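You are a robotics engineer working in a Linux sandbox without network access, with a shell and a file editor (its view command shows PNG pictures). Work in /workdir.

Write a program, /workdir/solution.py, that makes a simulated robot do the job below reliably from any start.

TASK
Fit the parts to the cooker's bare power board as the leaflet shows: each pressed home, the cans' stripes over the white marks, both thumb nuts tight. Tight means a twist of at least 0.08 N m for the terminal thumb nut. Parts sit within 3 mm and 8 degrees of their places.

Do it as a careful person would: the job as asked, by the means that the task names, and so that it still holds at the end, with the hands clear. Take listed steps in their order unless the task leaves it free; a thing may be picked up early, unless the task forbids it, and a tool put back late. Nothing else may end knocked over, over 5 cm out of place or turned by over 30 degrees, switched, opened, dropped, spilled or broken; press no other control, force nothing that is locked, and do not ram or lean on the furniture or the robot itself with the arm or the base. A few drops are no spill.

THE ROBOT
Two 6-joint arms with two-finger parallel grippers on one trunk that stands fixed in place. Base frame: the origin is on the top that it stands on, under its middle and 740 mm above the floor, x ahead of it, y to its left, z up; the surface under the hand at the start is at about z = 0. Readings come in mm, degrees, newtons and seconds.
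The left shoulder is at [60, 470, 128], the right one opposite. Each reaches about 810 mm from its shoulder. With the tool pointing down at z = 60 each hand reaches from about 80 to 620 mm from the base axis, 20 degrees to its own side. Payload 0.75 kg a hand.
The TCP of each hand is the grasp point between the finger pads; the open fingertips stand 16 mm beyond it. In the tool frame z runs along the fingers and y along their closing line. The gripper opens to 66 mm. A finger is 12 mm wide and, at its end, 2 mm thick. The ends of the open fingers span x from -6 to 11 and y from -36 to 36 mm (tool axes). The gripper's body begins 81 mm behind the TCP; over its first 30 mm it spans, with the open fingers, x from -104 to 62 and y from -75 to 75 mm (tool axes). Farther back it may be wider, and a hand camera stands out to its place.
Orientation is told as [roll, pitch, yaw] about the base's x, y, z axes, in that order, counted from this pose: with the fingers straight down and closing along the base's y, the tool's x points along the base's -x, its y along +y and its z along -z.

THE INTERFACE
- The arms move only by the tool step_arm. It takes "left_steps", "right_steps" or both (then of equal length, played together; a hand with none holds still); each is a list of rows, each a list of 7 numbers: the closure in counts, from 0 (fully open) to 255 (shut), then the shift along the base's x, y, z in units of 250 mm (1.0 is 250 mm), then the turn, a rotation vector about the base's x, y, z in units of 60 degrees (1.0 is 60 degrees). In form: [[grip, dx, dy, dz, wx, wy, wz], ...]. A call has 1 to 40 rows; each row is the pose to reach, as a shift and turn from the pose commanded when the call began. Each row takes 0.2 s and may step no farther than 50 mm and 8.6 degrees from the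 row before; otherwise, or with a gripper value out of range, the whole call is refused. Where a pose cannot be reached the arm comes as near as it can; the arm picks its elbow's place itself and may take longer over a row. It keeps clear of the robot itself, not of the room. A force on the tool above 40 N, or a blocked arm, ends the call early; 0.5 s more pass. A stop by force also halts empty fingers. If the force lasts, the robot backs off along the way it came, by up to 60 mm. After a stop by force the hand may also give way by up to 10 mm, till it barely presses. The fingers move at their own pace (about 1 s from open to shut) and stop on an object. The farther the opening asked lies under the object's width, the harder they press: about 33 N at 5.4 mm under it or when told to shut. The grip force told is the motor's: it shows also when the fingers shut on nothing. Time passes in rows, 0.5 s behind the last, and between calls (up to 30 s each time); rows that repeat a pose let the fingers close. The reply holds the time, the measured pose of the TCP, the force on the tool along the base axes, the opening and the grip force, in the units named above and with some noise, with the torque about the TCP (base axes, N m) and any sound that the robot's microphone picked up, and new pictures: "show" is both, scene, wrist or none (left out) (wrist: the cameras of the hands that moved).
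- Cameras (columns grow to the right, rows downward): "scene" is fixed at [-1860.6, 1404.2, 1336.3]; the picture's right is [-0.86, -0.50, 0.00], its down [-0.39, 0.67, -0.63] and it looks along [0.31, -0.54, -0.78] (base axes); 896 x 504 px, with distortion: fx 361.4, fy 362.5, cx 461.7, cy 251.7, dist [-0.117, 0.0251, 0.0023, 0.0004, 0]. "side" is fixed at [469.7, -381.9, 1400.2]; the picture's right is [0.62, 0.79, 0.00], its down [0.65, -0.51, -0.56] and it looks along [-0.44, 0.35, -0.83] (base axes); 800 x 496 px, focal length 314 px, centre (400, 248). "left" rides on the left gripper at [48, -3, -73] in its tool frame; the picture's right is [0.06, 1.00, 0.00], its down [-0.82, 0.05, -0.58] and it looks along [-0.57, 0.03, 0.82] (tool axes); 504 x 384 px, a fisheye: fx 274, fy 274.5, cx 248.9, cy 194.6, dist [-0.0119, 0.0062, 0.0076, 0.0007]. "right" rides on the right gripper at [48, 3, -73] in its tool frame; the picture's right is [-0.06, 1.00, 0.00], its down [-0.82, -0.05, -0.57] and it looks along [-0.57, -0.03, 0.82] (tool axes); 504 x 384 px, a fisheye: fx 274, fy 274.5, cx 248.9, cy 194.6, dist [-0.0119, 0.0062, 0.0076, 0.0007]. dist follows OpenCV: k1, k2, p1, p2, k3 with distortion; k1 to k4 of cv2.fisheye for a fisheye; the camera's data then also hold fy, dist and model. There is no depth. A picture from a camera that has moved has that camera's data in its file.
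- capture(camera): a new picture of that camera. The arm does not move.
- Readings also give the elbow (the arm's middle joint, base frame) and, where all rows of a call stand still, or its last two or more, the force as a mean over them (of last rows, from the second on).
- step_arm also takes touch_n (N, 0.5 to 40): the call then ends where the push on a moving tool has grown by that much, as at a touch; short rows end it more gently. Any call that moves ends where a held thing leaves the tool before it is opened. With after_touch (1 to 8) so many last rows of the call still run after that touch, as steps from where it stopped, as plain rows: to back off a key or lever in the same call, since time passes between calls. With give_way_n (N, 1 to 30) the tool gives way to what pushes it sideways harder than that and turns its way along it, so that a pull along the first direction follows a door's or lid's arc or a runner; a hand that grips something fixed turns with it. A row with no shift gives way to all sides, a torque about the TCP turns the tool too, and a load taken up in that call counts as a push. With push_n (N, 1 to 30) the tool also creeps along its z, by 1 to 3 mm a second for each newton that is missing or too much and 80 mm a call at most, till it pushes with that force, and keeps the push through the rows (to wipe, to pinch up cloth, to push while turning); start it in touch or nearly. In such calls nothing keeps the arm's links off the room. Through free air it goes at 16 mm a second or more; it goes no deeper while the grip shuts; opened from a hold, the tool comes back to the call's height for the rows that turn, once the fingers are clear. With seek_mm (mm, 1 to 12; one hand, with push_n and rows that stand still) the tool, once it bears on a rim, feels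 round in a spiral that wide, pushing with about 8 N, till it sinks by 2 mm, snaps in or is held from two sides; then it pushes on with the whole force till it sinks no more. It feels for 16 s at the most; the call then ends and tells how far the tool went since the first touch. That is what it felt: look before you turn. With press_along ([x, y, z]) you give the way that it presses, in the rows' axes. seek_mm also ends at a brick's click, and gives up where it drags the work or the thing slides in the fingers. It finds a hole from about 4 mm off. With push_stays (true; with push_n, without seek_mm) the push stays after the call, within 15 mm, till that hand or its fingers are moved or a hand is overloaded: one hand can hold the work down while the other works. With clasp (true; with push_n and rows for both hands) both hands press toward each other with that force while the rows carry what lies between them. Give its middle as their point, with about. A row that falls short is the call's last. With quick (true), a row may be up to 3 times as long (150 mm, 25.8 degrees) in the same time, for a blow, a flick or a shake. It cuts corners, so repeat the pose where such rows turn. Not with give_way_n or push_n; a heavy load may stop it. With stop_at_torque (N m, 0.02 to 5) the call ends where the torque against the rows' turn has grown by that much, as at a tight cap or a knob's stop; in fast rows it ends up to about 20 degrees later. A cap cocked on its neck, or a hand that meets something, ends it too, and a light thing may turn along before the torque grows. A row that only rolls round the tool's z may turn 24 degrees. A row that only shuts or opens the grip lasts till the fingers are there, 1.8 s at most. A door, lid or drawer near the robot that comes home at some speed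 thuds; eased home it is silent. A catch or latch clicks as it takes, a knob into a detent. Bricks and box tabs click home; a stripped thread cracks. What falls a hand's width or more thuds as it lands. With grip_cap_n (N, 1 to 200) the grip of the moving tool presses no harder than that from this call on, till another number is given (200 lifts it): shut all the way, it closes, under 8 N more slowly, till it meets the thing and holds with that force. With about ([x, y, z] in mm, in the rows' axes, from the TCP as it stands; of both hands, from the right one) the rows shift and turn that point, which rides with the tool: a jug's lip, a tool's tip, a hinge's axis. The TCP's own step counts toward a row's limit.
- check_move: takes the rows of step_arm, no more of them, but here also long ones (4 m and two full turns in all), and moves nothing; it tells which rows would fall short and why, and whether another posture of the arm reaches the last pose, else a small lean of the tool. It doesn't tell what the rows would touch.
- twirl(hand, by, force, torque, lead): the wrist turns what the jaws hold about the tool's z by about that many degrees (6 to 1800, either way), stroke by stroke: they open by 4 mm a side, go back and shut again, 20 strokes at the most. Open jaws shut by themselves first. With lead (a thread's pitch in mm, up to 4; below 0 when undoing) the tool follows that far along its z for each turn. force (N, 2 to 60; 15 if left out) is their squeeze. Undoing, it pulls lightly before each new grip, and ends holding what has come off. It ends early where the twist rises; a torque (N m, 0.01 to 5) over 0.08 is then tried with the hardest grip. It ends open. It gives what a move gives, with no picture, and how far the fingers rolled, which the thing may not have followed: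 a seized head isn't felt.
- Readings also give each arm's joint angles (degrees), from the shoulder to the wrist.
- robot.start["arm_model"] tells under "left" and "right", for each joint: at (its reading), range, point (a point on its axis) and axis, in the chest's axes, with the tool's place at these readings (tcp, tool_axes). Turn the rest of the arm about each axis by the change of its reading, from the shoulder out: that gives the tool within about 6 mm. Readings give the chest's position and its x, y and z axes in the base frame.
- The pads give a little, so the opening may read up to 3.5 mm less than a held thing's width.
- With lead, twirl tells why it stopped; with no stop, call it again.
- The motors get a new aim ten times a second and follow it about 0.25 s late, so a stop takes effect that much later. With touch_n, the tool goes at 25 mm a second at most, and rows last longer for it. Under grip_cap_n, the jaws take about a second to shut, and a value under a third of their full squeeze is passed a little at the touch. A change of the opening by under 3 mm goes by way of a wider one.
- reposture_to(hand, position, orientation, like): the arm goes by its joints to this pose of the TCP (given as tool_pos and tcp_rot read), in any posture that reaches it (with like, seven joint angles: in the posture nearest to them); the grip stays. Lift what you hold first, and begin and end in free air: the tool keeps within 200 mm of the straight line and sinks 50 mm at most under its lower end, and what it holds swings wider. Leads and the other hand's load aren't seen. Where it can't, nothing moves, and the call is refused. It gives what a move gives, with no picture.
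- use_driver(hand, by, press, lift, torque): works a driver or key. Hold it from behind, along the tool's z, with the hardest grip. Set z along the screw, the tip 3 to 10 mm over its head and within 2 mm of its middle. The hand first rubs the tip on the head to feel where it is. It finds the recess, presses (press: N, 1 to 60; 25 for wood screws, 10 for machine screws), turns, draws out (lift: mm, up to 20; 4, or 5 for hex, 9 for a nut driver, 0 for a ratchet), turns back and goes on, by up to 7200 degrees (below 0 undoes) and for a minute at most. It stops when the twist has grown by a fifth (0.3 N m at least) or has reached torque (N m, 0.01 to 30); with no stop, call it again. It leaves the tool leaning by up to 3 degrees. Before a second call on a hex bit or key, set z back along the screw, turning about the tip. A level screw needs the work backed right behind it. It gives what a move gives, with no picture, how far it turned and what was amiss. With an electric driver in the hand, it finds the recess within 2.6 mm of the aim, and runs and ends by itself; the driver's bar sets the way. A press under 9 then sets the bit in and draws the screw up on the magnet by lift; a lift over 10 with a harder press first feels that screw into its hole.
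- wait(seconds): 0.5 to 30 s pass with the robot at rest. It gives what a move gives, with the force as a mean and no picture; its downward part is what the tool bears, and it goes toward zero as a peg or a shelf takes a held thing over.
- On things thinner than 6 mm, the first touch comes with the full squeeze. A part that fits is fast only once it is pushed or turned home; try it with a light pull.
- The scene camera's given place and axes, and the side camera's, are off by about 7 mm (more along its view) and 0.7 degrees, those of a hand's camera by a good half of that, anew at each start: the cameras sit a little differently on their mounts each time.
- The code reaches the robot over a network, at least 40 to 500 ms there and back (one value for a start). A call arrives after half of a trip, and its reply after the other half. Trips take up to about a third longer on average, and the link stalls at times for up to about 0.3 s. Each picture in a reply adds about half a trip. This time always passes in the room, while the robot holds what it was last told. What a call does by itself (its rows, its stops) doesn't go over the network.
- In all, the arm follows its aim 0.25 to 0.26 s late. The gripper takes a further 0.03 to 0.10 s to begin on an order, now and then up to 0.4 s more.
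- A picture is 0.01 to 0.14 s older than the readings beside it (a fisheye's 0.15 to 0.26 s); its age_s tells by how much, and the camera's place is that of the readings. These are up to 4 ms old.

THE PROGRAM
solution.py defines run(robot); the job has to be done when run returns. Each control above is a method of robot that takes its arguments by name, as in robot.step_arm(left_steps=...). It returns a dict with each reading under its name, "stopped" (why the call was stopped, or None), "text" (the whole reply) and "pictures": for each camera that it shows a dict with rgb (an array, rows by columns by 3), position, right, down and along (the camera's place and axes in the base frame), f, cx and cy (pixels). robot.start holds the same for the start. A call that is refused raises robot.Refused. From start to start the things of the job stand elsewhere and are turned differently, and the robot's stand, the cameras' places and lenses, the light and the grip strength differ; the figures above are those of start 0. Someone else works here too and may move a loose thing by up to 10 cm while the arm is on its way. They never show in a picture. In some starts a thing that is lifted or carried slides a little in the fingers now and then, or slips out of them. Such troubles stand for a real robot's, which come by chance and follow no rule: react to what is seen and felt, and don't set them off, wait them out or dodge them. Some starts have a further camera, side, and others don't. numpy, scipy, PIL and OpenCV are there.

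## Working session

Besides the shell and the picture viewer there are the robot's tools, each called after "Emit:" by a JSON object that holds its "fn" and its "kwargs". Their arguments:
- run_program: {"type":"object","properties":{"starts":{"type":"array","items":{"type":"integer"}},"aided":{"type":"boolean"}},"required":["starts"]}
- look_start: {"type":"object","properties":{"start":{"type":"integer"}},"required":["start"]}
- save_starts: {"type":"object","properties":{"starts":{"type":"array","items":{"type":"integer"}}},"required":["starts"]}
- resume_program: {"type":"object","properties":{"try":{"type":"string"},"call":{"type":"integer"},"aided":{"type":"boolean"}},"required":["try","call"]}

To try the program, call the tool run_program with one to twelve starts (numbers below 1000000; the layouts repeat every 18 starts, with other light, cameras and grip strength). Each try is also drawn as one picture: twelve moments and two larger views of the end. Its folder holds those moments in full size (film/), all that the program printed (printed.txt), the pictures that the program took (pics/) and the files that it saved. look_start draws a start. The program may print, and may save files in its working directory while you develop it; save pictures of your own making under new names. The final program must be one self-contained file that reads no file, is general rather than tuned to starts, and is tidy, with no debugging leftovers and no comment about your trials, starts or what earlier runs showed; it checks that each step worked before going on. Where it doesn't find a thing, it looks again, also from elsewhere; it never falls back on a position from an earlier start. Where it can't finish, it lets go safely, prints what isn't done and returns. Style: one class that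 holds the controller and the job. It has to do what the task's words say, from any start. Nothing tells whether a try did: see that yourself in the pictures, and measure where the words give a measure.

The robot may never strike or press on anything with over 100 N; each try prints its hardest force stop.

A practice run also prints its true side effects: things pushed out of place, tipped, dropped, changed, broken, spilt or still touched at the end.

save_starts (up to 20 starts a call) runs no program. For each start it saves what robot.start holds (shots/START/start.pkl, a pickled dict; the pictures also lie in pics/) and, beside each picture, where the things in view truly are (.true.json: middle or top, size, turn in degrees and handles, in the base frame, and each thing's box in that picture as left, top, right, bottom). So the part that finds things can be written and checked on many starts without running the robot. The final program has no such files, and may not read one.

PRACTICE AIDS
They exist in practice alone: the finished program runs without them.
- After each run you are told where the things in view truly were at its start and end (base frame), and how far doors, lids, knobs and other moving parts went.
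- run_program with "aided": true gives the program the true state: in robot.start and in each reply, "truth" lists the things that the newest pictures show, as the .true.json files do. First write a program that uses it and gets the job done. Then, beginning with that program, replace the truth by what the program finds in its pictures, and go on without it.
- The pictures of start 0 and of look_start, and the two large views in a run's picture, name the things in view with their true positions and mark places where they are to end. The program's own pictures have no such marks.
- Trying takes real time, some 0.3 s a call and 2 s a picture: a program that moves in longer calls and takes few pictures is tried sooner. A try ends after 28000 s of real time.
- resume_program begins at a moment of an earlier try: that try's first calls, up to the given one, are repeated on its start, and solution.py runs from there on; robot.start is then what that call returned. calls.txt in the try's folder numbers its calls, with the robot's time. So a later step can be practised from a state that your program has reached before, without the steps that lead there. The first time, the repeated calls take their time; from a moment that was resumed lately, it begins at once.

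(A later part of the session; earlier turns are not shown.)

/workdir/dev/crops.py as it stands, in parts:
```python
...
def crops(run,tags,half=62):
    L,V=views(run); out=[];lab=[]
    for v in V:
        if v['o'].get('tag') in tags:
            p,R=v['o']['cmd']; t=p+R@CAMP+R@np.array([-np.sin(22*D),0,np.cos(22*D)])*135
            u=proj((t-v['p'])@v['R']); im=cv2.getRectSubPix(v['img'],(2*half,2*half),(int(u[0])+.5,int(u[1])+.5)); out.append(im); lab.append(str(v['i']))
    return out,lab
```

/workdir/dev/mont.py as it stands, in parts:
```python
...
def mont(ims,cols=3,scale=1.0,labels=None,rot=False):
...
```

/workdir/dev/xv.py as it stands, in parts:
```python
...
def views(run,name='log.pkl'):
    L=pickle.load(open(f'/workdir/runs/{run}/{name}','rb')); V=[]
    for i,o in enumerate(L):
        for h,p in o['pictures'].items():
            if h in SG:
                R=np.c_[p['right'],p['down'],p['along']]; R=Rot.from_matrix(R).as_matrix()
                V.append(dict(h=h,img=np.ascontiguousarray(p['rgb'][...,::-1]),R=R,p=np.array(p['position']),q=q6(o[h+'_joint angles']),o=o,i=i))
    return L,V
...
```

View /tmp/a.png

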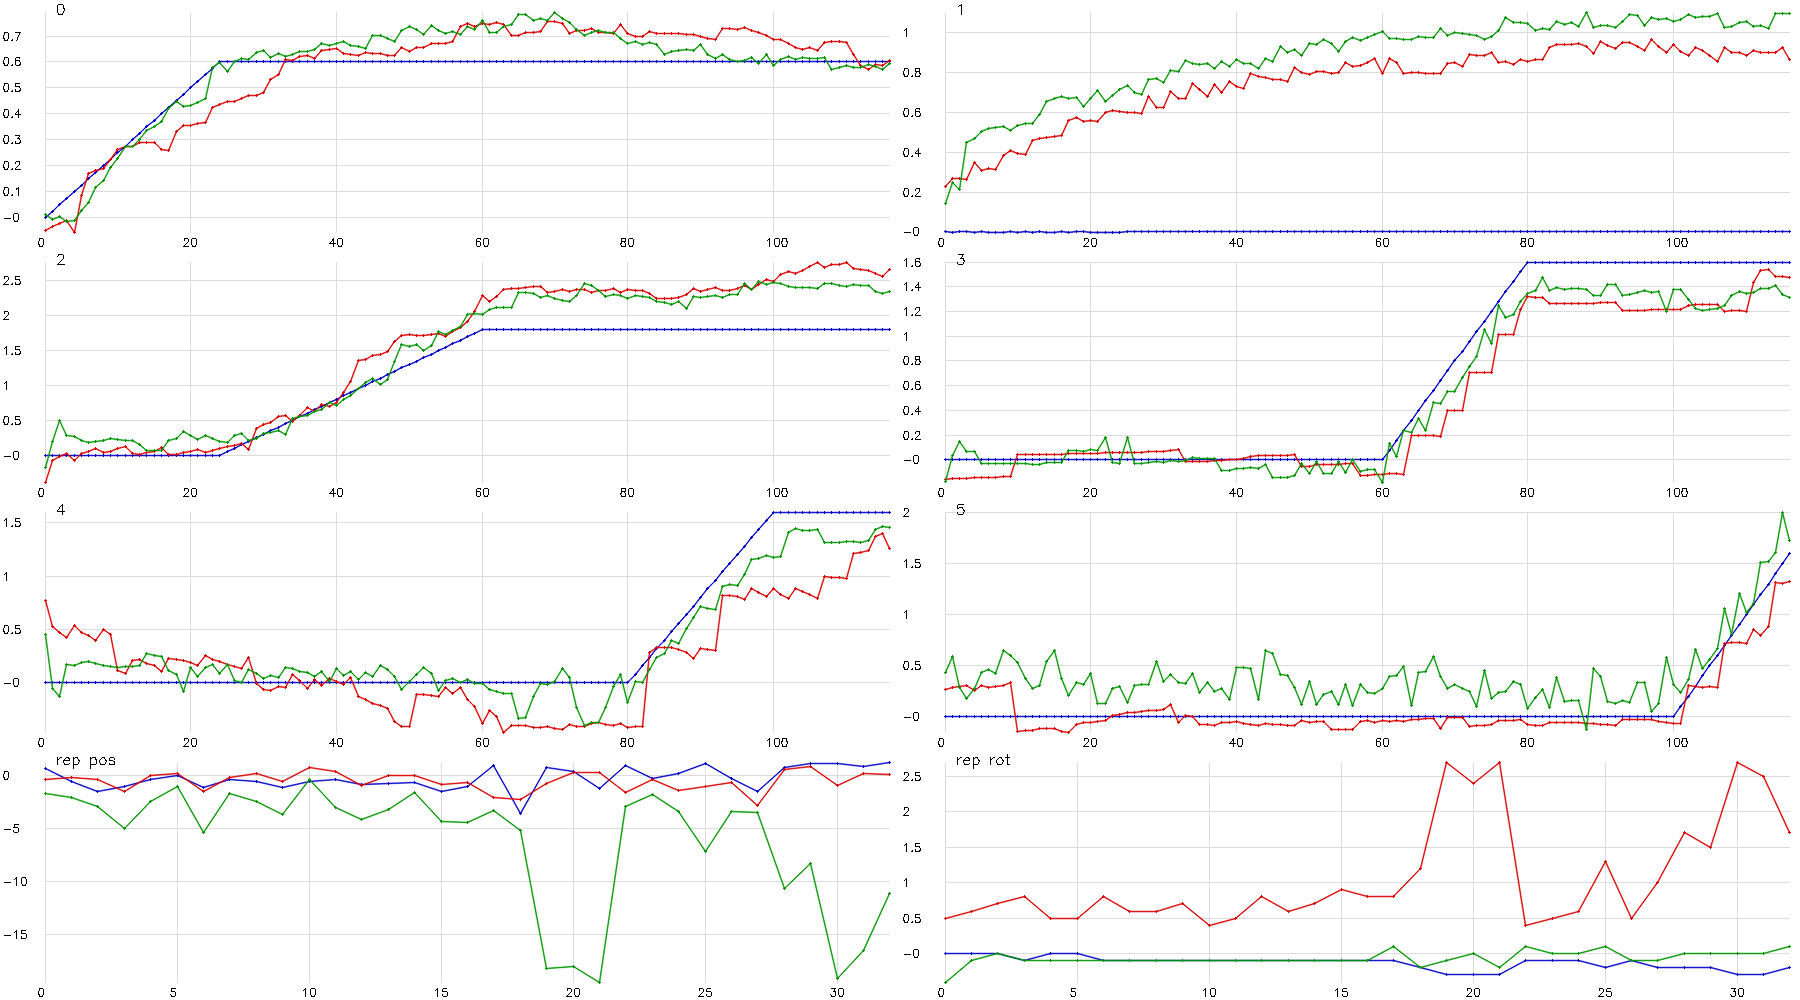

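```bash
cd /workdir; ls; ls dev runs; cat dev/xk.py; cat dev/xv.py; cat dev/mont.py
```

```text
dev
pics
runs
shots
solution.py
start0
dev:
__pycache__
crops.py
fitk.py
mont.py
mos.py
plot.py
sfm.py
xk.py
xv.py

runs:
002_start0
003_start0
003_start8
003_start9
004_start6
004_start8
004_start9
005_start12
005_start4
006_start0
006_start4
006_start9
import numpy as np, pickle, os, time, sys
from scipy.spatial.transform import Rotation as Rot
R0=np.diag([-1.,1,-1])
D=np.pi/180
def rot(rpy): return Rot.from_euler('xyz',rpy,degrees=True).as_matrix()@R0
def rpy(R): return Rot.from_matrix(R@R0.T).as_euler('xyz',degrees=True)
def Rx(a): c,s=np.cos(a*D),np.sin(a*D); return np.array([[1,0,0],[0,c,-s],[0,s,c]])
def Ry(a): c,s=np.cos(a*D),np.sin(a*D); return np.array([[c,0,s],[0,1,0],[-s,0,c]])
def Rz(a): c,s=np.cos(a*D),np.sin(a*D); return np.array([[c,-s,0],[s,c,0],[0,0,1]])
SG={'left':-1,'right':1}
SH={'left':np.array([60,470,128.]),'right':np.array([60,-470,128.])}
UP=np.array([59.55,0,300.]); L1=np.hypot(59.55,300); A1=np.degrees(np.arctan2(59.55,300)); L2=300.; L3=199.7
RT=np.array([[0,0,1],[0,1,0],[-1,0,0.]])
LO=np.array([-175,-104,2,-175,-105,-175.]); HI=np.array([175,70,178,175,126,175.])
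def q6(q): q=list(q); return np.array(q[:2]+q[3:],float)
def fk(h,q):
    s=SG[h]
    R=Rz(s*q[0])@Ry(q[1]); p=SH[h]+R@UP
    R=R@Ry(q[2]-90); p=p+R[:,0]*L2
    R=R@Rx(s*q[3])@Ry(q[4])@Rx(s*q[5]); p=p+R[:,0]*L3
    return p,R@RT
def ik(h,p,R,flip=False):
    s=SG[h]; w=np.asarray(p,float)-R[:,2]*L3-SH[h]
    a=np.degrees(np.arctan2(w[1],w[0])); r=np.hypot(w[0],w[1]); d=np.hypot(r,w[2])
    if d>L1+L2-3: return None
    el=np.degrees(np.arctan2(w[2],r))
    b1=np.degrees(np.arccos((L1*L1+d*d-L2*L2)/(2*L1*d))); b2=np.degrees(np.arccos((L2*L2+d*d-L1*L1)/(2*L2*d)))
    q1=90-(el+b1)-A1; pit=b2-el; q2=pit+90-q1
    M=(Rz(a)@Ry(pit)).T@R@RT.T
    q4=np.degrees(np.arccos(np.clip(M[0,0],-1,1))); q3=np.degrees(np.arctan2(M[1,0],-M[2,0])); q5=np.degrees(np.arctan2(M[0,1],M[0,2]))
    if flip: q4=-q4; q3=(q3+360)%360-180; q5=(q5+360)%360-180
    q=np.array([s*a,q1,q2,s*q3,q4,s*q5])
    if (q<LO+2).any() or (q>HI-2).any(): return None
    return q
CAMP=np.array([48,0,-73.])
def look(target,dist,yaw,pitch,off=25):
    """tool pose so that target is at dist from the camera, 'off' degrees from tool z"""
    R=Rz(yaw)@Ry(pitch)@R0
    v=R@np.array([-np.sin(off*D),0,np.cos(off*D)])
    return np.array(target,float)-v*dist-R@CAMP,R
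class C:
    def __init__(s,r):
        s.r=r; s.last=r.start; s.log=[dict(r.start)]
        s.cmd={h:[np.array(r.start[h+'_tool_pos'],float),rot(r.start[h+'_tcp_rot'])] for h in('left','right')}
        s.g={'left':0,'right':0}; s.f=open('log.txt','w')
    def meas(s,h): return np.array(s.last[h+'_tool_pos'],float),rot(s.last[h+'_tcp_rot'])
    def rec(s,o,h,tag,t0):
        s.last=o; o=dict(o); o['hand']=h; o['tag']=tag; o['cmd']=[x.copy() for x in s.cmd[h]]; o['wall']=time.time()-t0; o['grip']=s.g[h]; s.log.append(o)
        extra=[l for l in o['text'].split('\n') if not l.startswith(('left_','right_','chest','clock','left joints','right joints','stops so far'))]
        print(file=s.f,*(len(s.log)-1,tag,h,'cmd',s.cmd[h][0].round(1),rpy(s.cmd[h][1]).round(1),'got',o[h+'_tool_pos'],o[h+'_tcp_rot'],'F',o.get(h+'_mean force',o[h+'_wrist_force']),'op',o[h+'_opening'],o[h+'_grip_force'],'t',o['clock'],'wall %.1f'%o['wall'],extra)); s.f.flush()
    def go(s,h,p,R=None,show='none',tag='',step=35,ang=8,hold=2,g=None,**k):
        p0,Rc=s.cmd[h]
        if R is None: R=Rc
        if g is not None: s.g[h]=g
        d=np.array(p,float)-p0; w=Rot.from_matrix(R@Rc.T).as_rotvec(degrees=True)
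        n=int(max(1,np.ceil(np.linalg.norm(d)/step),np.ceil(np.linalg.norm(w)/ang)))
        ql=None
        for i in range(1,n+1):
            q=ik(h,p0+d*i/n,Rot.from_rotvec(w*i/n,degrees=True).as_matrix()@Rc)
            if q is None or (ql is not None and abs(q-ql).max()>60): print('unreachable',tag,h,np.round(p),rpy(R).round()); return None
            ql=q
        if n+hold>40:
            s.go(h,p0+d/2,Rot.from_rotvec(w/2,degrees=True).as_matrix()@Rc,step=step,ang=ang,hold=0)
            return s.go(h,p,R,show,tag,step,ang,hold,**k)
        rows=[[s.g[h],*(d*i/n/250),*(w*i/n/60)] for i in range(1,n+1)]
        rows+=[rows[-1]]*hold
        t0=time.time()
        o=s.r.step_arm(**{h+'_steps':[[float(x) for x in r] for r in rows]},show=show,**k)
        s.cmd[h]=[np.array(p,float),R]; s.rec(o,h,tag,t0)
        if 'now the measured one' in o['text'] or 'out of reach' in o['text'] or o['stopped']: s.cmd[h]=list(s.meas(h))
        return o
    def jgo(s,h,p,R,show='none',tag='',hold=2,zmin=None):
        """joint-space interpolation given as cartesian rows"""
        p0,Rc=s.cmd[h]; qa=ik(h,p0,Rc); qb=ik(h,p,R)
        if qa is None: qa=q6(s.last[h+'_joint angles'])
        if qb is None: print('unreachable',tag,h,np.round(p),rpy(R).round()); return None
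        for n in range(1,200):
            P=[(p0,Rc)]+[fk(h,qa+(qb-qa)*i/n) for i in range(1,n+1)]
            if all(np.linalg.norm(a[0]-b[0])<40 and Rot.from_matrix(a[1]@b[1].T).magnitude()<8*D for a,b in zip(P,P[1:])): break
        P=P[1:]+[P[-1]]*hold
        if zmin is not None and min(a[0][2] for a in P)<zmin: print('too low',tag); return None
        while P:
            ch,P=P[:20],P[20:]; p0,Rc=s.cmd[h]
            rows=[[float(x) for x in [s.g[h],*((a-p0)/250),*(Rot.from_matrix(b@Rc.T).as_rotvec(degrees=True)/60)]] for a,b in ch]
            t0=time.time()
            o=s.r.step_arm(**{h+'_steps':rows},show='none' if P else show)
            s.cmd[h]=list(ch[-1]); s.rec(o,h,tag,t0)
            if 'now the measured one' in o['text'] or 'out of reach' in o['text'] or o['stopped']: s.cmd[h]=list(s.meas(h)); return None
        return o
    def save(s,name='log.pkl'): pickle.dump(s.log,open(name,'wb'))
def origin(truth):
    for t in truth:
        if t['name']=='bridge rectifier': return np.array([t['centre'][0]-30,t['centre'][1]+175,0.])
import sys; sys.path.insert(0,'/workdir/dev')
from xk import *
import cv2
F=np.array([274,274.5]); CC=np.array([248.9,194.6]); K=np.array([-0.0119,0.0062,0.0076,0.0007])
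def proj(P,CC=CC,F=F):
    r=np.hypot(P[...,0],P[...,1])+1e-12; th=np.arctan2(r,P[...,2]); t2=th*th
    td=th*(1+t2*(K[0]+t2*(K[1]+t2*(K[2]+t2*K[3]))))
    return P[...,:2]*(td/r)[...,None]*F+CC
def unproj(uv):
    m=(np.asarray(uv,float)-CC)/F; td=np.linalg.norm(m,axis=-1)+1e-12; th=td.copy()
    for _ in range(8): t2=th*th; th=td/(1+t2*(K[0]+t2*(K[1]+t2*(K[2]+t2*K[3]))))
    return np.concatenate([m*(np.sin(th)/td)[...,None],np.cos(th)[...,None]],-1)
def views(run,name='log.pkl'):
    L=pickle.load(open(f'/workdir/runs/{run}/{name}','rb')); V=[]
    for i,o in enumerate(L):
        for h,p in o['pictures'].items():
            if h in SG:
                R=np.c_[p['right'],p['down'],p['along']]; R=Rot.from_matrix(R).as_matrix()
                V.append(dict(h=h,img=np.ascontiguousarray(p['rgb'][...,::-1]),R=R,p=np.array(p['position']),q=q6(o[h+'_joint angles']),o=o,i=i))
    return L,V
def fmask(V,h):
    a=np.array([v['img'].max(2) for v in V if v['h']==h]); m=(np.percentile(a,80,axis=0)<90).astype(np.uint8)
    return cv2.dilate(m,np.ones((7,7),np.uint8))
def ortho(img,R,p,z,xr,yr,res,interp=cv2.INTER_LINEAR):
    """rows: -x, cols: -y"""
    xs=np.arange(xr[1],xr[0],-res); ys=np.arange(yr[1],yr[0],-res)
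    P=np.stack(np.broadcast_arrays(xs[:,None],ys[None],np.array(float(z))),-1)
    Pc=(P-p)@R; uv=proj(Pc).astype(np.float32); uv[Pc[...,2]<1]=-10
    return cv2.remap(img,uv[...,0],uv[...,1],interp),uv,P
import sys,cv2,numpy as np,os
def mont(ims,cols=3,scale=1.0,labels=None,rot=False):
    out=[]
    for i,im in enumerate(ims):
        lab=labels[i] if labels else None
        if isinstance(im,str):
            lab=lab or os.path.basename(im); im=cv2.imread(im)
        if rot: im=im[::-1,::-1]
        im=cv2.resize(im,None,fx=scale,fy=scale,interpolation=cv2.INTER_CUBIC if scale>=1 else cv2.INTER_AREA)
        if lab: cv2.putText(im,lab,(4,16),0,0.5,(0,0,0),3); cv2.putText(im,lab,(4,16),0,0.5,(0,255,255),1)
        out.append(im)
    h=max(i.shape[0] for i in out); w=max(i.shape[1] for i in out)
    rows=(len(out)+cols-1)//cols
    M=np.zeros((rows*h,cols*w,3),np.uint8)
    for k,im in enumerate(out): M[k//cols*h:k//cols*h+im.shape[0],k%cols*w:k%cols*w+im.shape[1]]=im
    return M
if __name__=='__main__':
    o,cols,scale,rot=sys.argv[1:5]
    cv2.imwrite(o,mont(sys.argv[5:],int(cols),float(scale),rot=int(rot)))
```

```bash
cd /workdir; cat solution.py; ls shots/0 shots/0/pics; cat shots/0/pics/*left*.true.json | head -c 3000; cat shots/0/pics/000_left.json
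```

```text
import sys; sys.path.insert(0,'/workdir/dev')
from xk import *
def run(robot):
    c=C(robot); h='right'; O=origin(robot.start['truth']); rng=np.random.default_rng(0)
    c.jgo('left',[300,380,250],Rz(-20)@R0)
    P=np.array([260,-60,150.]); R=Rz(60)@R0
    t0=time.time(); o=robot.reposture_to(hand=h,position=[260,-60,200],orientation=[0,0,60]); c.cmd[h]=[P+[0,0,50],R]; c.rec(o,h,'rep',t0)
    c.go(h,P,R,hold=0,tag='x')
    q0=ik(h,P,R)
    if O[0]==308:
        for j,st,n in ((0,.025,24),(2,.05,36),(3,.08,20),(4,.08,20),(5,.1,16)):
            for i in range(n):
                q0[j]+=st; c.go(h,*fk(h,q0),hold=0,tag='x')
    elif O[0]==258:
        for i in range(16):
            c.go(h,P+[0,0,40],R,hold=0,tag='u'); c.go(h,P+[.1*i,0,0],R,hold=0,step=10 if i<8 else 4,tag='x')
        for i in range(16):
            c.go(h,P+[*rng.uniform(-20,20,2),40],R,hold=0,tag='u'); c.go(h,P,R,hold=1,step=10,tag='x')
    else:
        for j,st,n in ((0,.025,24),(2,.05,36),(3,.08,20),(4,.08,20),(5,.1,16)):
            for i in range(n):
                p0,Rc=c.cmd[h]; q0[j]+=st; Q=[fk(h,q0+[0,0,0,0,0,4]),fk(h,q0)]
                rows=[[float(x) for x in [0,*((a-p0)/250),*(Rot.from_matrix(b@Rc.T).as_rotvec(degrees=True)/60)]] for a,b in Q]
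                t0=time.time(); o=robot.step_arm(right_steps=rows); c.cmd[h]=list(Q[-1]); c.rec(o,h,'x',t0)
    c.save()
shots/0:
pics
start.pkl

shots/0/pics:
000_left.json
000_left.png
000_left.true.json
000_right.json
000_right.png
000_right.true.json
000_scene.json
000_scene.png
000_scene.true.json
000_side.json
000_side.png
000_side.true.json
{"time_s": 0.0, "things": [{"name": "power transistor", "centre": [178.0, -250.0, 29.0], "size": [16.0, 5.0, 29.0], "yaw": -90.0, "tilt": 0, "foot_top_z": [14.0, 43.0]}, {"name": "bridge rectifier", "centre": [288.0, -190.0, 29.0], "size": [30.0, 5.0, 29.0], "yaw": -90.0, "tilt": 0, "foot_top_z": [14.0, 43.0], "box": [-3, 36, 29, 55]}, {"name": "finned heat sink", "centre": [161.0, 297.0, 20.0], "size": [76.0, 30.0, 31.0], "yaw": -141.0, "tilt": 25, "foot_top_z": [-6.0, 47.0], "box": [406, -96, 502, 15]}, {"name": "black box capacitor", "centre": [373.0, -355.0, 9.0], "size": [36.0, 17.0, 34.0], "yaw": -104.0, "tilt": 90, "foot_top_z": [0.0, 17.0], "box": [-42, 94, -13, 130]}, {"name": "blue box capacitor", "centre": [120.0, 218.0, 19.0], "size": [36.0, 14.0, 32.0], "yaw": -24.0, "tilt": 90, "foot_top_z": [12.0, 26.0], "box": [367, -107, 418, -72]}, {"name": "ring choke", "centre": [282.0, -327.0, 13.0], "size": [14.0, 32.0, 41.0], "yaw": 90.0, "tilt": 72, "foot_top_z": [-3.0, 30.0], "box": [-49, 36, -21, 75]}, {"name": "yellow box capacitor", "centre": [130.0, -331.0, 13.0], "size": [31.0, 13.0, 29.0], "yaw": 115.0, "tilt": 95, "foot_top_z": [0.0, 26.0]}, {"name": "disc varistor", "centre": [233.0, 225.0, 27.0], "size": [16.0, 5.0, 25.0], "yaw": -90.0, "tilt": 0, "foot_top_z": [14.0, 39.0], "box": [379, -12, 400, 1]}, {"name": "brown can capacitor", "centre": [444.0, 7.0, 8.0], "size": [16.0, 16.0, 32.0], "yaw": 1.0, "tilt": 90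, "foot_top_z": [-3.0, 19.0], "box": [163, 145, 185, 160]}, {"name": "blue can capacitor", "centre": [216.0, -149.0, 18.0], "size": [13.0, 13.0, 27.0], "yaw": 112.0, "tilt": 90, "foot_top_z": [9.0, 27.0], "box": [22, -38, 57, 0]}, {"name": "blue can capacitor", "centre": [230.0, -338.0, 6.0], "size": [13.0, 13.0, 27.0], "yaw": -101.0, "tilt": 90, "foot_top_z": [-2.0, 14.0]}, {"name": "round buzzer", "centre": [437.0, -121.0, 7.0], "size": [14.0, 14.0, 17.0], "yaw": -75.0, "tilt": 90, "foot_top_z": [-2.0, 16.0], "box": [77, 138, 90, 153]}, {"name": "spring clip", "centre": [144.0, -35.0, 26.0], "size": [13.0, 15.0, 15.0], "yaw": -90.0, "tilt": 0, "foot_top_z": [19.0, 34.0], "box": [112, -109, 140, -93]}, {"name": "spring clip", "centre": [144.0, -85.0, 26.0], "size": [13.0, 15.0, 15.0], "yaw": -90.0, "tilt": 0, "foot_top_z": [19.0, 34.0], "box": [72, -97, 95, -83]}, {"name": "terminal thumb nut", "centre": [225.0, 191.0, 27.0], "size": [16.0, 16.0, 11.0], "yaw": -56.0, "tilt": 0, "foot_top_z": [21.0, 32.0], "box": [346, -33, 371, -11]}, {"name": "terminal thumb nut", "centre": [355.0, -175.0, 27.0], "size": [16.0, 16.0, 11.0], "yaw": -96.0, "tilt": 0, "foot_top_z": [21.0, 32.0], "box": [23, 86, 40, 104]}]}{"position": [289.8, 101.4, 302.3], "right": [-0.0608, 0.9981, 0.0117], "down": [0.8213, 0.0434, 0.5688], "along": [0.5672, 0.0442, -0.8224], "f": 274.0, "cx": 248.9, "cy": 194.6, "fy": 274.5, "dist": [-0.0119, 0.0062, 0.0076, 0.0007], "model": "fisheye", "age_s": 0.245}
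```

View /workdir/start0/pics/000_left.png

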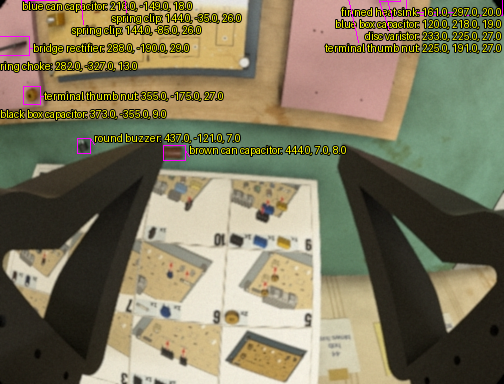

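```bash
cd /workdir; ls pics | head -50; ls runs/004_start9 runs/004_start9/pics | head -80; python3 -c "
import pickle
s=pickle.load(open('shots/0/start.pkl','rb'))
print(s.keys()); print(s['text'][:3000])"
```

```text
runs/004_start9:
calls.txt
film
film.png
log.pkl
pics
printed.txt
solution.py

runs/004_start9/pics:
000_left.json
000_left.png
000_right.json
000_right.png
000_scene.json
000_scene.png
000_side.json
000_side.png
007_left.json
007_left.png
008_left.json
008_left.png
010_left.json
010_left.png
011_left.json
011_left.png
013_left.json
013_left.png
014_left.json
014_left.png
016_left.json
016_left.png
021_left.json
021_left.png
022_left.json
022_left.png
024_left.json
024_left.png
025_left.json
025_left.png
027_left.json
027_left.png
028_left.json
028_left.png
030_left.json
030_left.png
035_left.json
035_left.png
037_left.json
037_left.png
038_left.json
038_left.png
040_left.json
040_left.png
041_left.json
041_left.png
043_left.json
043_left.png
044_left.json
044_left.png
050_left.json
050_left.png
052_left.json
052_left.png
053_left.json
053_left.png
055_left.json
055_left.png
056_left.json
056_left.png
058_left.json
058_left.png
059_left.json
059_left.png
065_right.json
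065_right.png
066_right.json
066_right.png
067_right.json
067_right.png
dict_keys(['stopped', 'text', 'clock', 'left_tool_pos', 'left_tcp_rot', 'left_wrist_force', 'left_ft_torque', 'left_opening', 'left_grip_force', 'left_joint angles', 'left_elbow', 'right_tool_pos', 'right_tcp_rot', 'right_wrist_force', 'right_ft_torque', 'right_opening', 'right_grip_force', 'right_joint angles', 'right_elbow', 'chest position', 'chest axes', 'pictures', 'arm_model'])
clock: 0.0
left_tool_pos: [338.5, 105.3, 228.5]
left_tcp_rot: [0.6, 0.5, 0.0]
left_wrist_force: [0.0, 0.0, -0.7]
left_ft_torque: [-0.03, -0.03, -0.01]
left_opening: 66.1
left_grip_force: 0.0
left_joint angles: [52.6, 21.3, 0.0, 60.5, 0.0, 99.0, 52.5]
left_elbow: [159.9, 339.1, 385.9]
right_tool_pos: [356.1, -219.5, 230.0]
right_tcp_rot: [-0.4, 0.4, 0.1]
right_wrist_force: [0.5, 0.2, 0.0]
right_ft_torque: [0.01, -0.03, 0.01]
right_opening: 66.1
right_grip_force: 0.1
right_joint angles: [40.3, 5.9, 0.0, 82.3, 0.0, 92.5, 40.1]
right_elbow: [129.2, -412.0, 420.0]
chest position: [-0.0, -0.1, 127.9]
chest axes: [[1.0, 0.0, 0.0], [0.0, 1.0, 0.0], [0.0, 0.0, 1.0]]
```

```bash
cd /workdir; cat dev/crops.py; cat dev/fitk.py; ls /tmp/*.png | head -50; cat > /tmp/m1.py <<'E'
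import sys; sys.path.insert(0,'/workdir/dev')
from xv import *
from mont import mont
L,V=views('004_start9')
print([(i,v['o'].get('tag')) for i,v in enumerate(V)])
L,V=views('004_start8')
print([(i,v['o'].get('tag')) for i,v in enumerate(V)])
E
python3 /tmp/m1.py
```

```text
from xv import *
from mont import mont
def crops(run,tags,half=62):
    L,V=views(run); out=[];lab=[]
    for v in V:
        if v['o'].get('tag') in tags:
            p,R=v['o']['cmd']; t=p+R@CAMP+R@np.array([-np.sin(22*D),0,np.cos(22*D)])*135
            u=proj((t-v['p'])@v['R']); im=cv2.getRectSubPix(v['img'],(2*half,2*half),(int(u[0])+.5,int(u[1])+.5)); out.append(im); lab.append(str(v['i']))
    return out,lab
import os; os.environ['OPENBLAS_NUM_THREADS']='1'
from xv import *
from scipy.optimize import least_squares
np.set_printoptions(suppress=True,linewidth=200,precision=2)
run='003_start9'
L,V=views(run); S=pickle.load(open(f'/workdir/runs/{run}/sfm.pkl','rb'))
cnt=np.bincount(S['ci'][S['e']<0.6],minlength=len(V))
def chain(h,q):
    s=SG[h]; P=[];A=[]
    R=Rz(s*q[0]); p=SH[h]; P.append(p);A.append(s*R[:,2]); P.append(p);A.append(R[:,1])
    R=R@Ry(q[1]); p=p+R@UP; P.append(p);A.append(R[:,1])
    R=R@Ry(q[2]-90); p=p+R[:,0]*L2; P.append(p);A.append(s*R[:,0])
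    R=R@Rx(s*q[3]); P.append(p);A.append(R[:,1])
    R=R@Ry(q[4]); P.append(p);A.append(s*R[:,0])
    R=R@Rx(s*q[5]); return np.array(P),np.array(A),p+R[:,0]*L3,R@RT
def grav(h,q):
    P,A,p,R=chain(h,q)
    ms=[(1,.79,P[1]+(P[2]-P[1])*.7),(2,.74,P[2]+(P[3]-P[2])*.62),(4,.12,P[3]+R[:,2]*47),(5,.85,P[3]+R[:,2]*105-R[:,0]*18)]
    return np.array([sum(A[j]@np.cross(c-P[j],[0,0,-9.81e-3*m]) for k,m,c in ms if k>=j) for j in range(6)])
idx=[i for i in range(2,len(V)) if cnt[i]>60]
for i in idx:
    v=V[i]; v['g']=grav(v['h'],v['q']); v['dq']=ik(v['h'],*v['o']['cmd'])-v['q']
    p,R=fk(v['h'],v['q']); v['cp']=R.T@(v['p']-p); v['cR']=R.T@v['R']
cam={h:(np.mean([V[i]['cp'] for i in idx if V[i]['h']==h],0),Rot.from_matrix([V[i]['cR'] for i in idx if V[i]['h']==h]).mean().as_matrix()) for h in SG}
print(cam, np.std([V[i]['cp'] for i in idx if V[i]['h']=='left'],0))
N=24
def res(x):
    G=Rot.from_rotvec(x[:3],degrees=True).as_matrix(); out=[]
    for i in idx:
        v=V[i]; h=v['h']; y=x[7+(h=='right')*N:][:N]
        q=v['q']+y[:6]+y[12:18]*v['g']+y[18:24]*np.tanh(v['dq']/.1)
        p,R=fk(h,q); pc=p+R@(cam[h][0]+y[6:9]); Rc=R@Rot.from_rotvec(y[9:12],degrees=True).as_matrix()@cam[h][1]
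        ps=G@S['p'][i]*(1+x[6]/100)+x[3:6]; Rs=G@S['R'][i]
        a=Rs.T@[0,0,25-ps[2]]
        out.append(np.r_[ps+Rs@a-pc-Rc@a,Rot.from_matrix(Rs@Rc.T).as_rotvec(degrees=True)*3])
    return np.array(out)
for name,use in(('off',12),('grav',18),('back',24)):
    pw=np.r_[np.ones(7)*1e-3,np.tile(np.r_[np.ones(use)*.03,np.ones(N-use)*1e3],2)]
    o=least_squares(lambda x:np.r_[res(x).ravel(),x*pw],np.zeros(7+2*N),loss='soft_l1',f_scale=.5,max_nfev=12,x_scale=1/np.maximum(pw,1))
    r=res(o.x); print(name,r.std(0)/[1,1,1,3,3,3],np.median(abs(r),0)/[1,1,1,3,3,3]); print(o.x[:7]); print(o.x[7:].reshape(-1,6))
for k,i in enumerate(idx): print(i,r[k]/[1,1,1,3,3,3],V[i]['dq'],V[i]['g'])
x=o.x; G=Rot.from_rotvec(x[:3],degrees=True).as_matrix()
S['p']=S['p']@G.T*(1+x[6]/100)+x[3:6]; S['X']=S['X']@G.T*(1+x[6]/100)+x[3:6]; S['R']=G@S['R']; S['cnt']=cnt
pickle.dump(S,open(f'/workdir/runs/{run}/sfm2.pkl','wb'))
/tmp/a.png
/tmp/b.png
/tmp/c.png
/tmp/foam.png
/tmp/m.png
/tmp/pcb.png
[(0, None), (1, None), (2, 'fuse'), (3, 'fuse'), (4, 'fuse'), (5, 'fuse'), (6, 'fuse'), (7, 'fuse'), (8, 'fuse'), (9, 'fclip'), (10, 'fclip'), (11, 'fclip'), (12, 'fclip'), (13, 'fclip'), (14, 'fclip'), (15, 'fclip'), (16, 'disc varistor'), (17, 'disc varistor'), (18, 'disc varistor'), (19, 'disc varistor'), (20, 'disc varistor'), (21, 'disc varistor'), (22, 'disc varistor'), (23, 'terminal thumb nut'), (24, 'terminal thumb nut'), (25, 'terminal thumb nut'), (26, 'terminal thumb nut'), (27, 'terminal thumb nut'), (28, 'terminal thumb nut'), (29, 'terminal thumb nut'), (30, 'post'), (31, 'post'), (32, 'post'), (33, 'post'), (34, 'post'), (35, 'post'), (36, 'post'), (37, 'power transistor'), (38, 'power transistor'), (39, 'power transistor'), (40, 'power transistor'), (41, 'power transistor'), (42, 'power transistor'),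 (43, 'power transistor'), (44, 'bridge rectifier'), (45, 'bridge rectifier'), (46, 'bridge rectifier'), (47, 'bridge rectifier'), (48, 'bridge rectifier'), (49, 'bridge rectifier'), (50, 'bridge rectifier'), (51, 'spring clip'), (52, 'spring clip'), (53, 'spring clip'), (54, 'spring clip'), (55, 'spring clip'), (56, 'spring clip'), (57, 'spring clip'), (58, 'leaf'), (59, 'leaf'), (60, 'leaf')]
[(0, None), (1, None), (2, 'finned heat sink'), (3, 'finned heat sink'), (4, 'finned heat sink'), (5, 'finned heat sink'), (6, 'finned heat sink'), (7, 'finned heat sink'), (8, 'finned heat sink'), (9, 'small transformer'), (10, 'small transformer'), (11, 'small transformer'), (12, 'small transformer'), (13, 'small transformer'), (14, 'small transformer'), (15, 'blue can capacitor'), (16, 'blue can capacitor'), (17, 'blue can capacitor'), (18, 'blue can capacitor'), (19, 'blue can capacitor'), (20, 'blue can capacitor'), (21, 'blue can capacitor'), (22, 'blue box capacitor'), (23, 'blue box capacitor'), (24, 'blue box capacitor'), (25, 'blue box capacitor'), (26, 'blue box capacitor'), (27, 'blue box capacitor'), (28, 'blue box capacitor'), (29, 'black box capacitor'), (30, 'black box capacitor'), (31, 'black box capacitor'), (32, 'black box capacitor'), (33, 'black box capacitor'), (34, 'grip'), (35, 'grip'), (36, 'grip'), (37, 'grip'), (38, 'grip'), (39, 'grip'), (40, 'round buzzer'), (41, 'round buzzer'), (42, 'round buzzer'), (43, 'round buzzer'), (44, 'grip'), (45, 'grip'), (46, 'grip'), (47, 'grip'), (48, 'grip'), (49, 'grip')]
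```

```bash
cd /workdir/dev; cat > /tmp/m1.py <<'E'
import sys; sys.path.insert(0,'/workdir/dev')
from crops import *
o,l=crops('004_start9',['fuse','fclip','terminal thumb nut','post','spring clip','power transistor'],half=56)
cv2.imwrite('/tmp/a.png',mont(o,7,2,l,rot=True))
o,l=crops('004_start8',['finned heat sink','small transformer','blue can capacitor','blue box capacitor','black box capacitor','round buzzer'],half=75)
cv2.imwrite('/tmp/b.png',mont(o,7,1.5,l,rot=True))
E
python3 /tmp/m1.py
```

```text
(no output)
```

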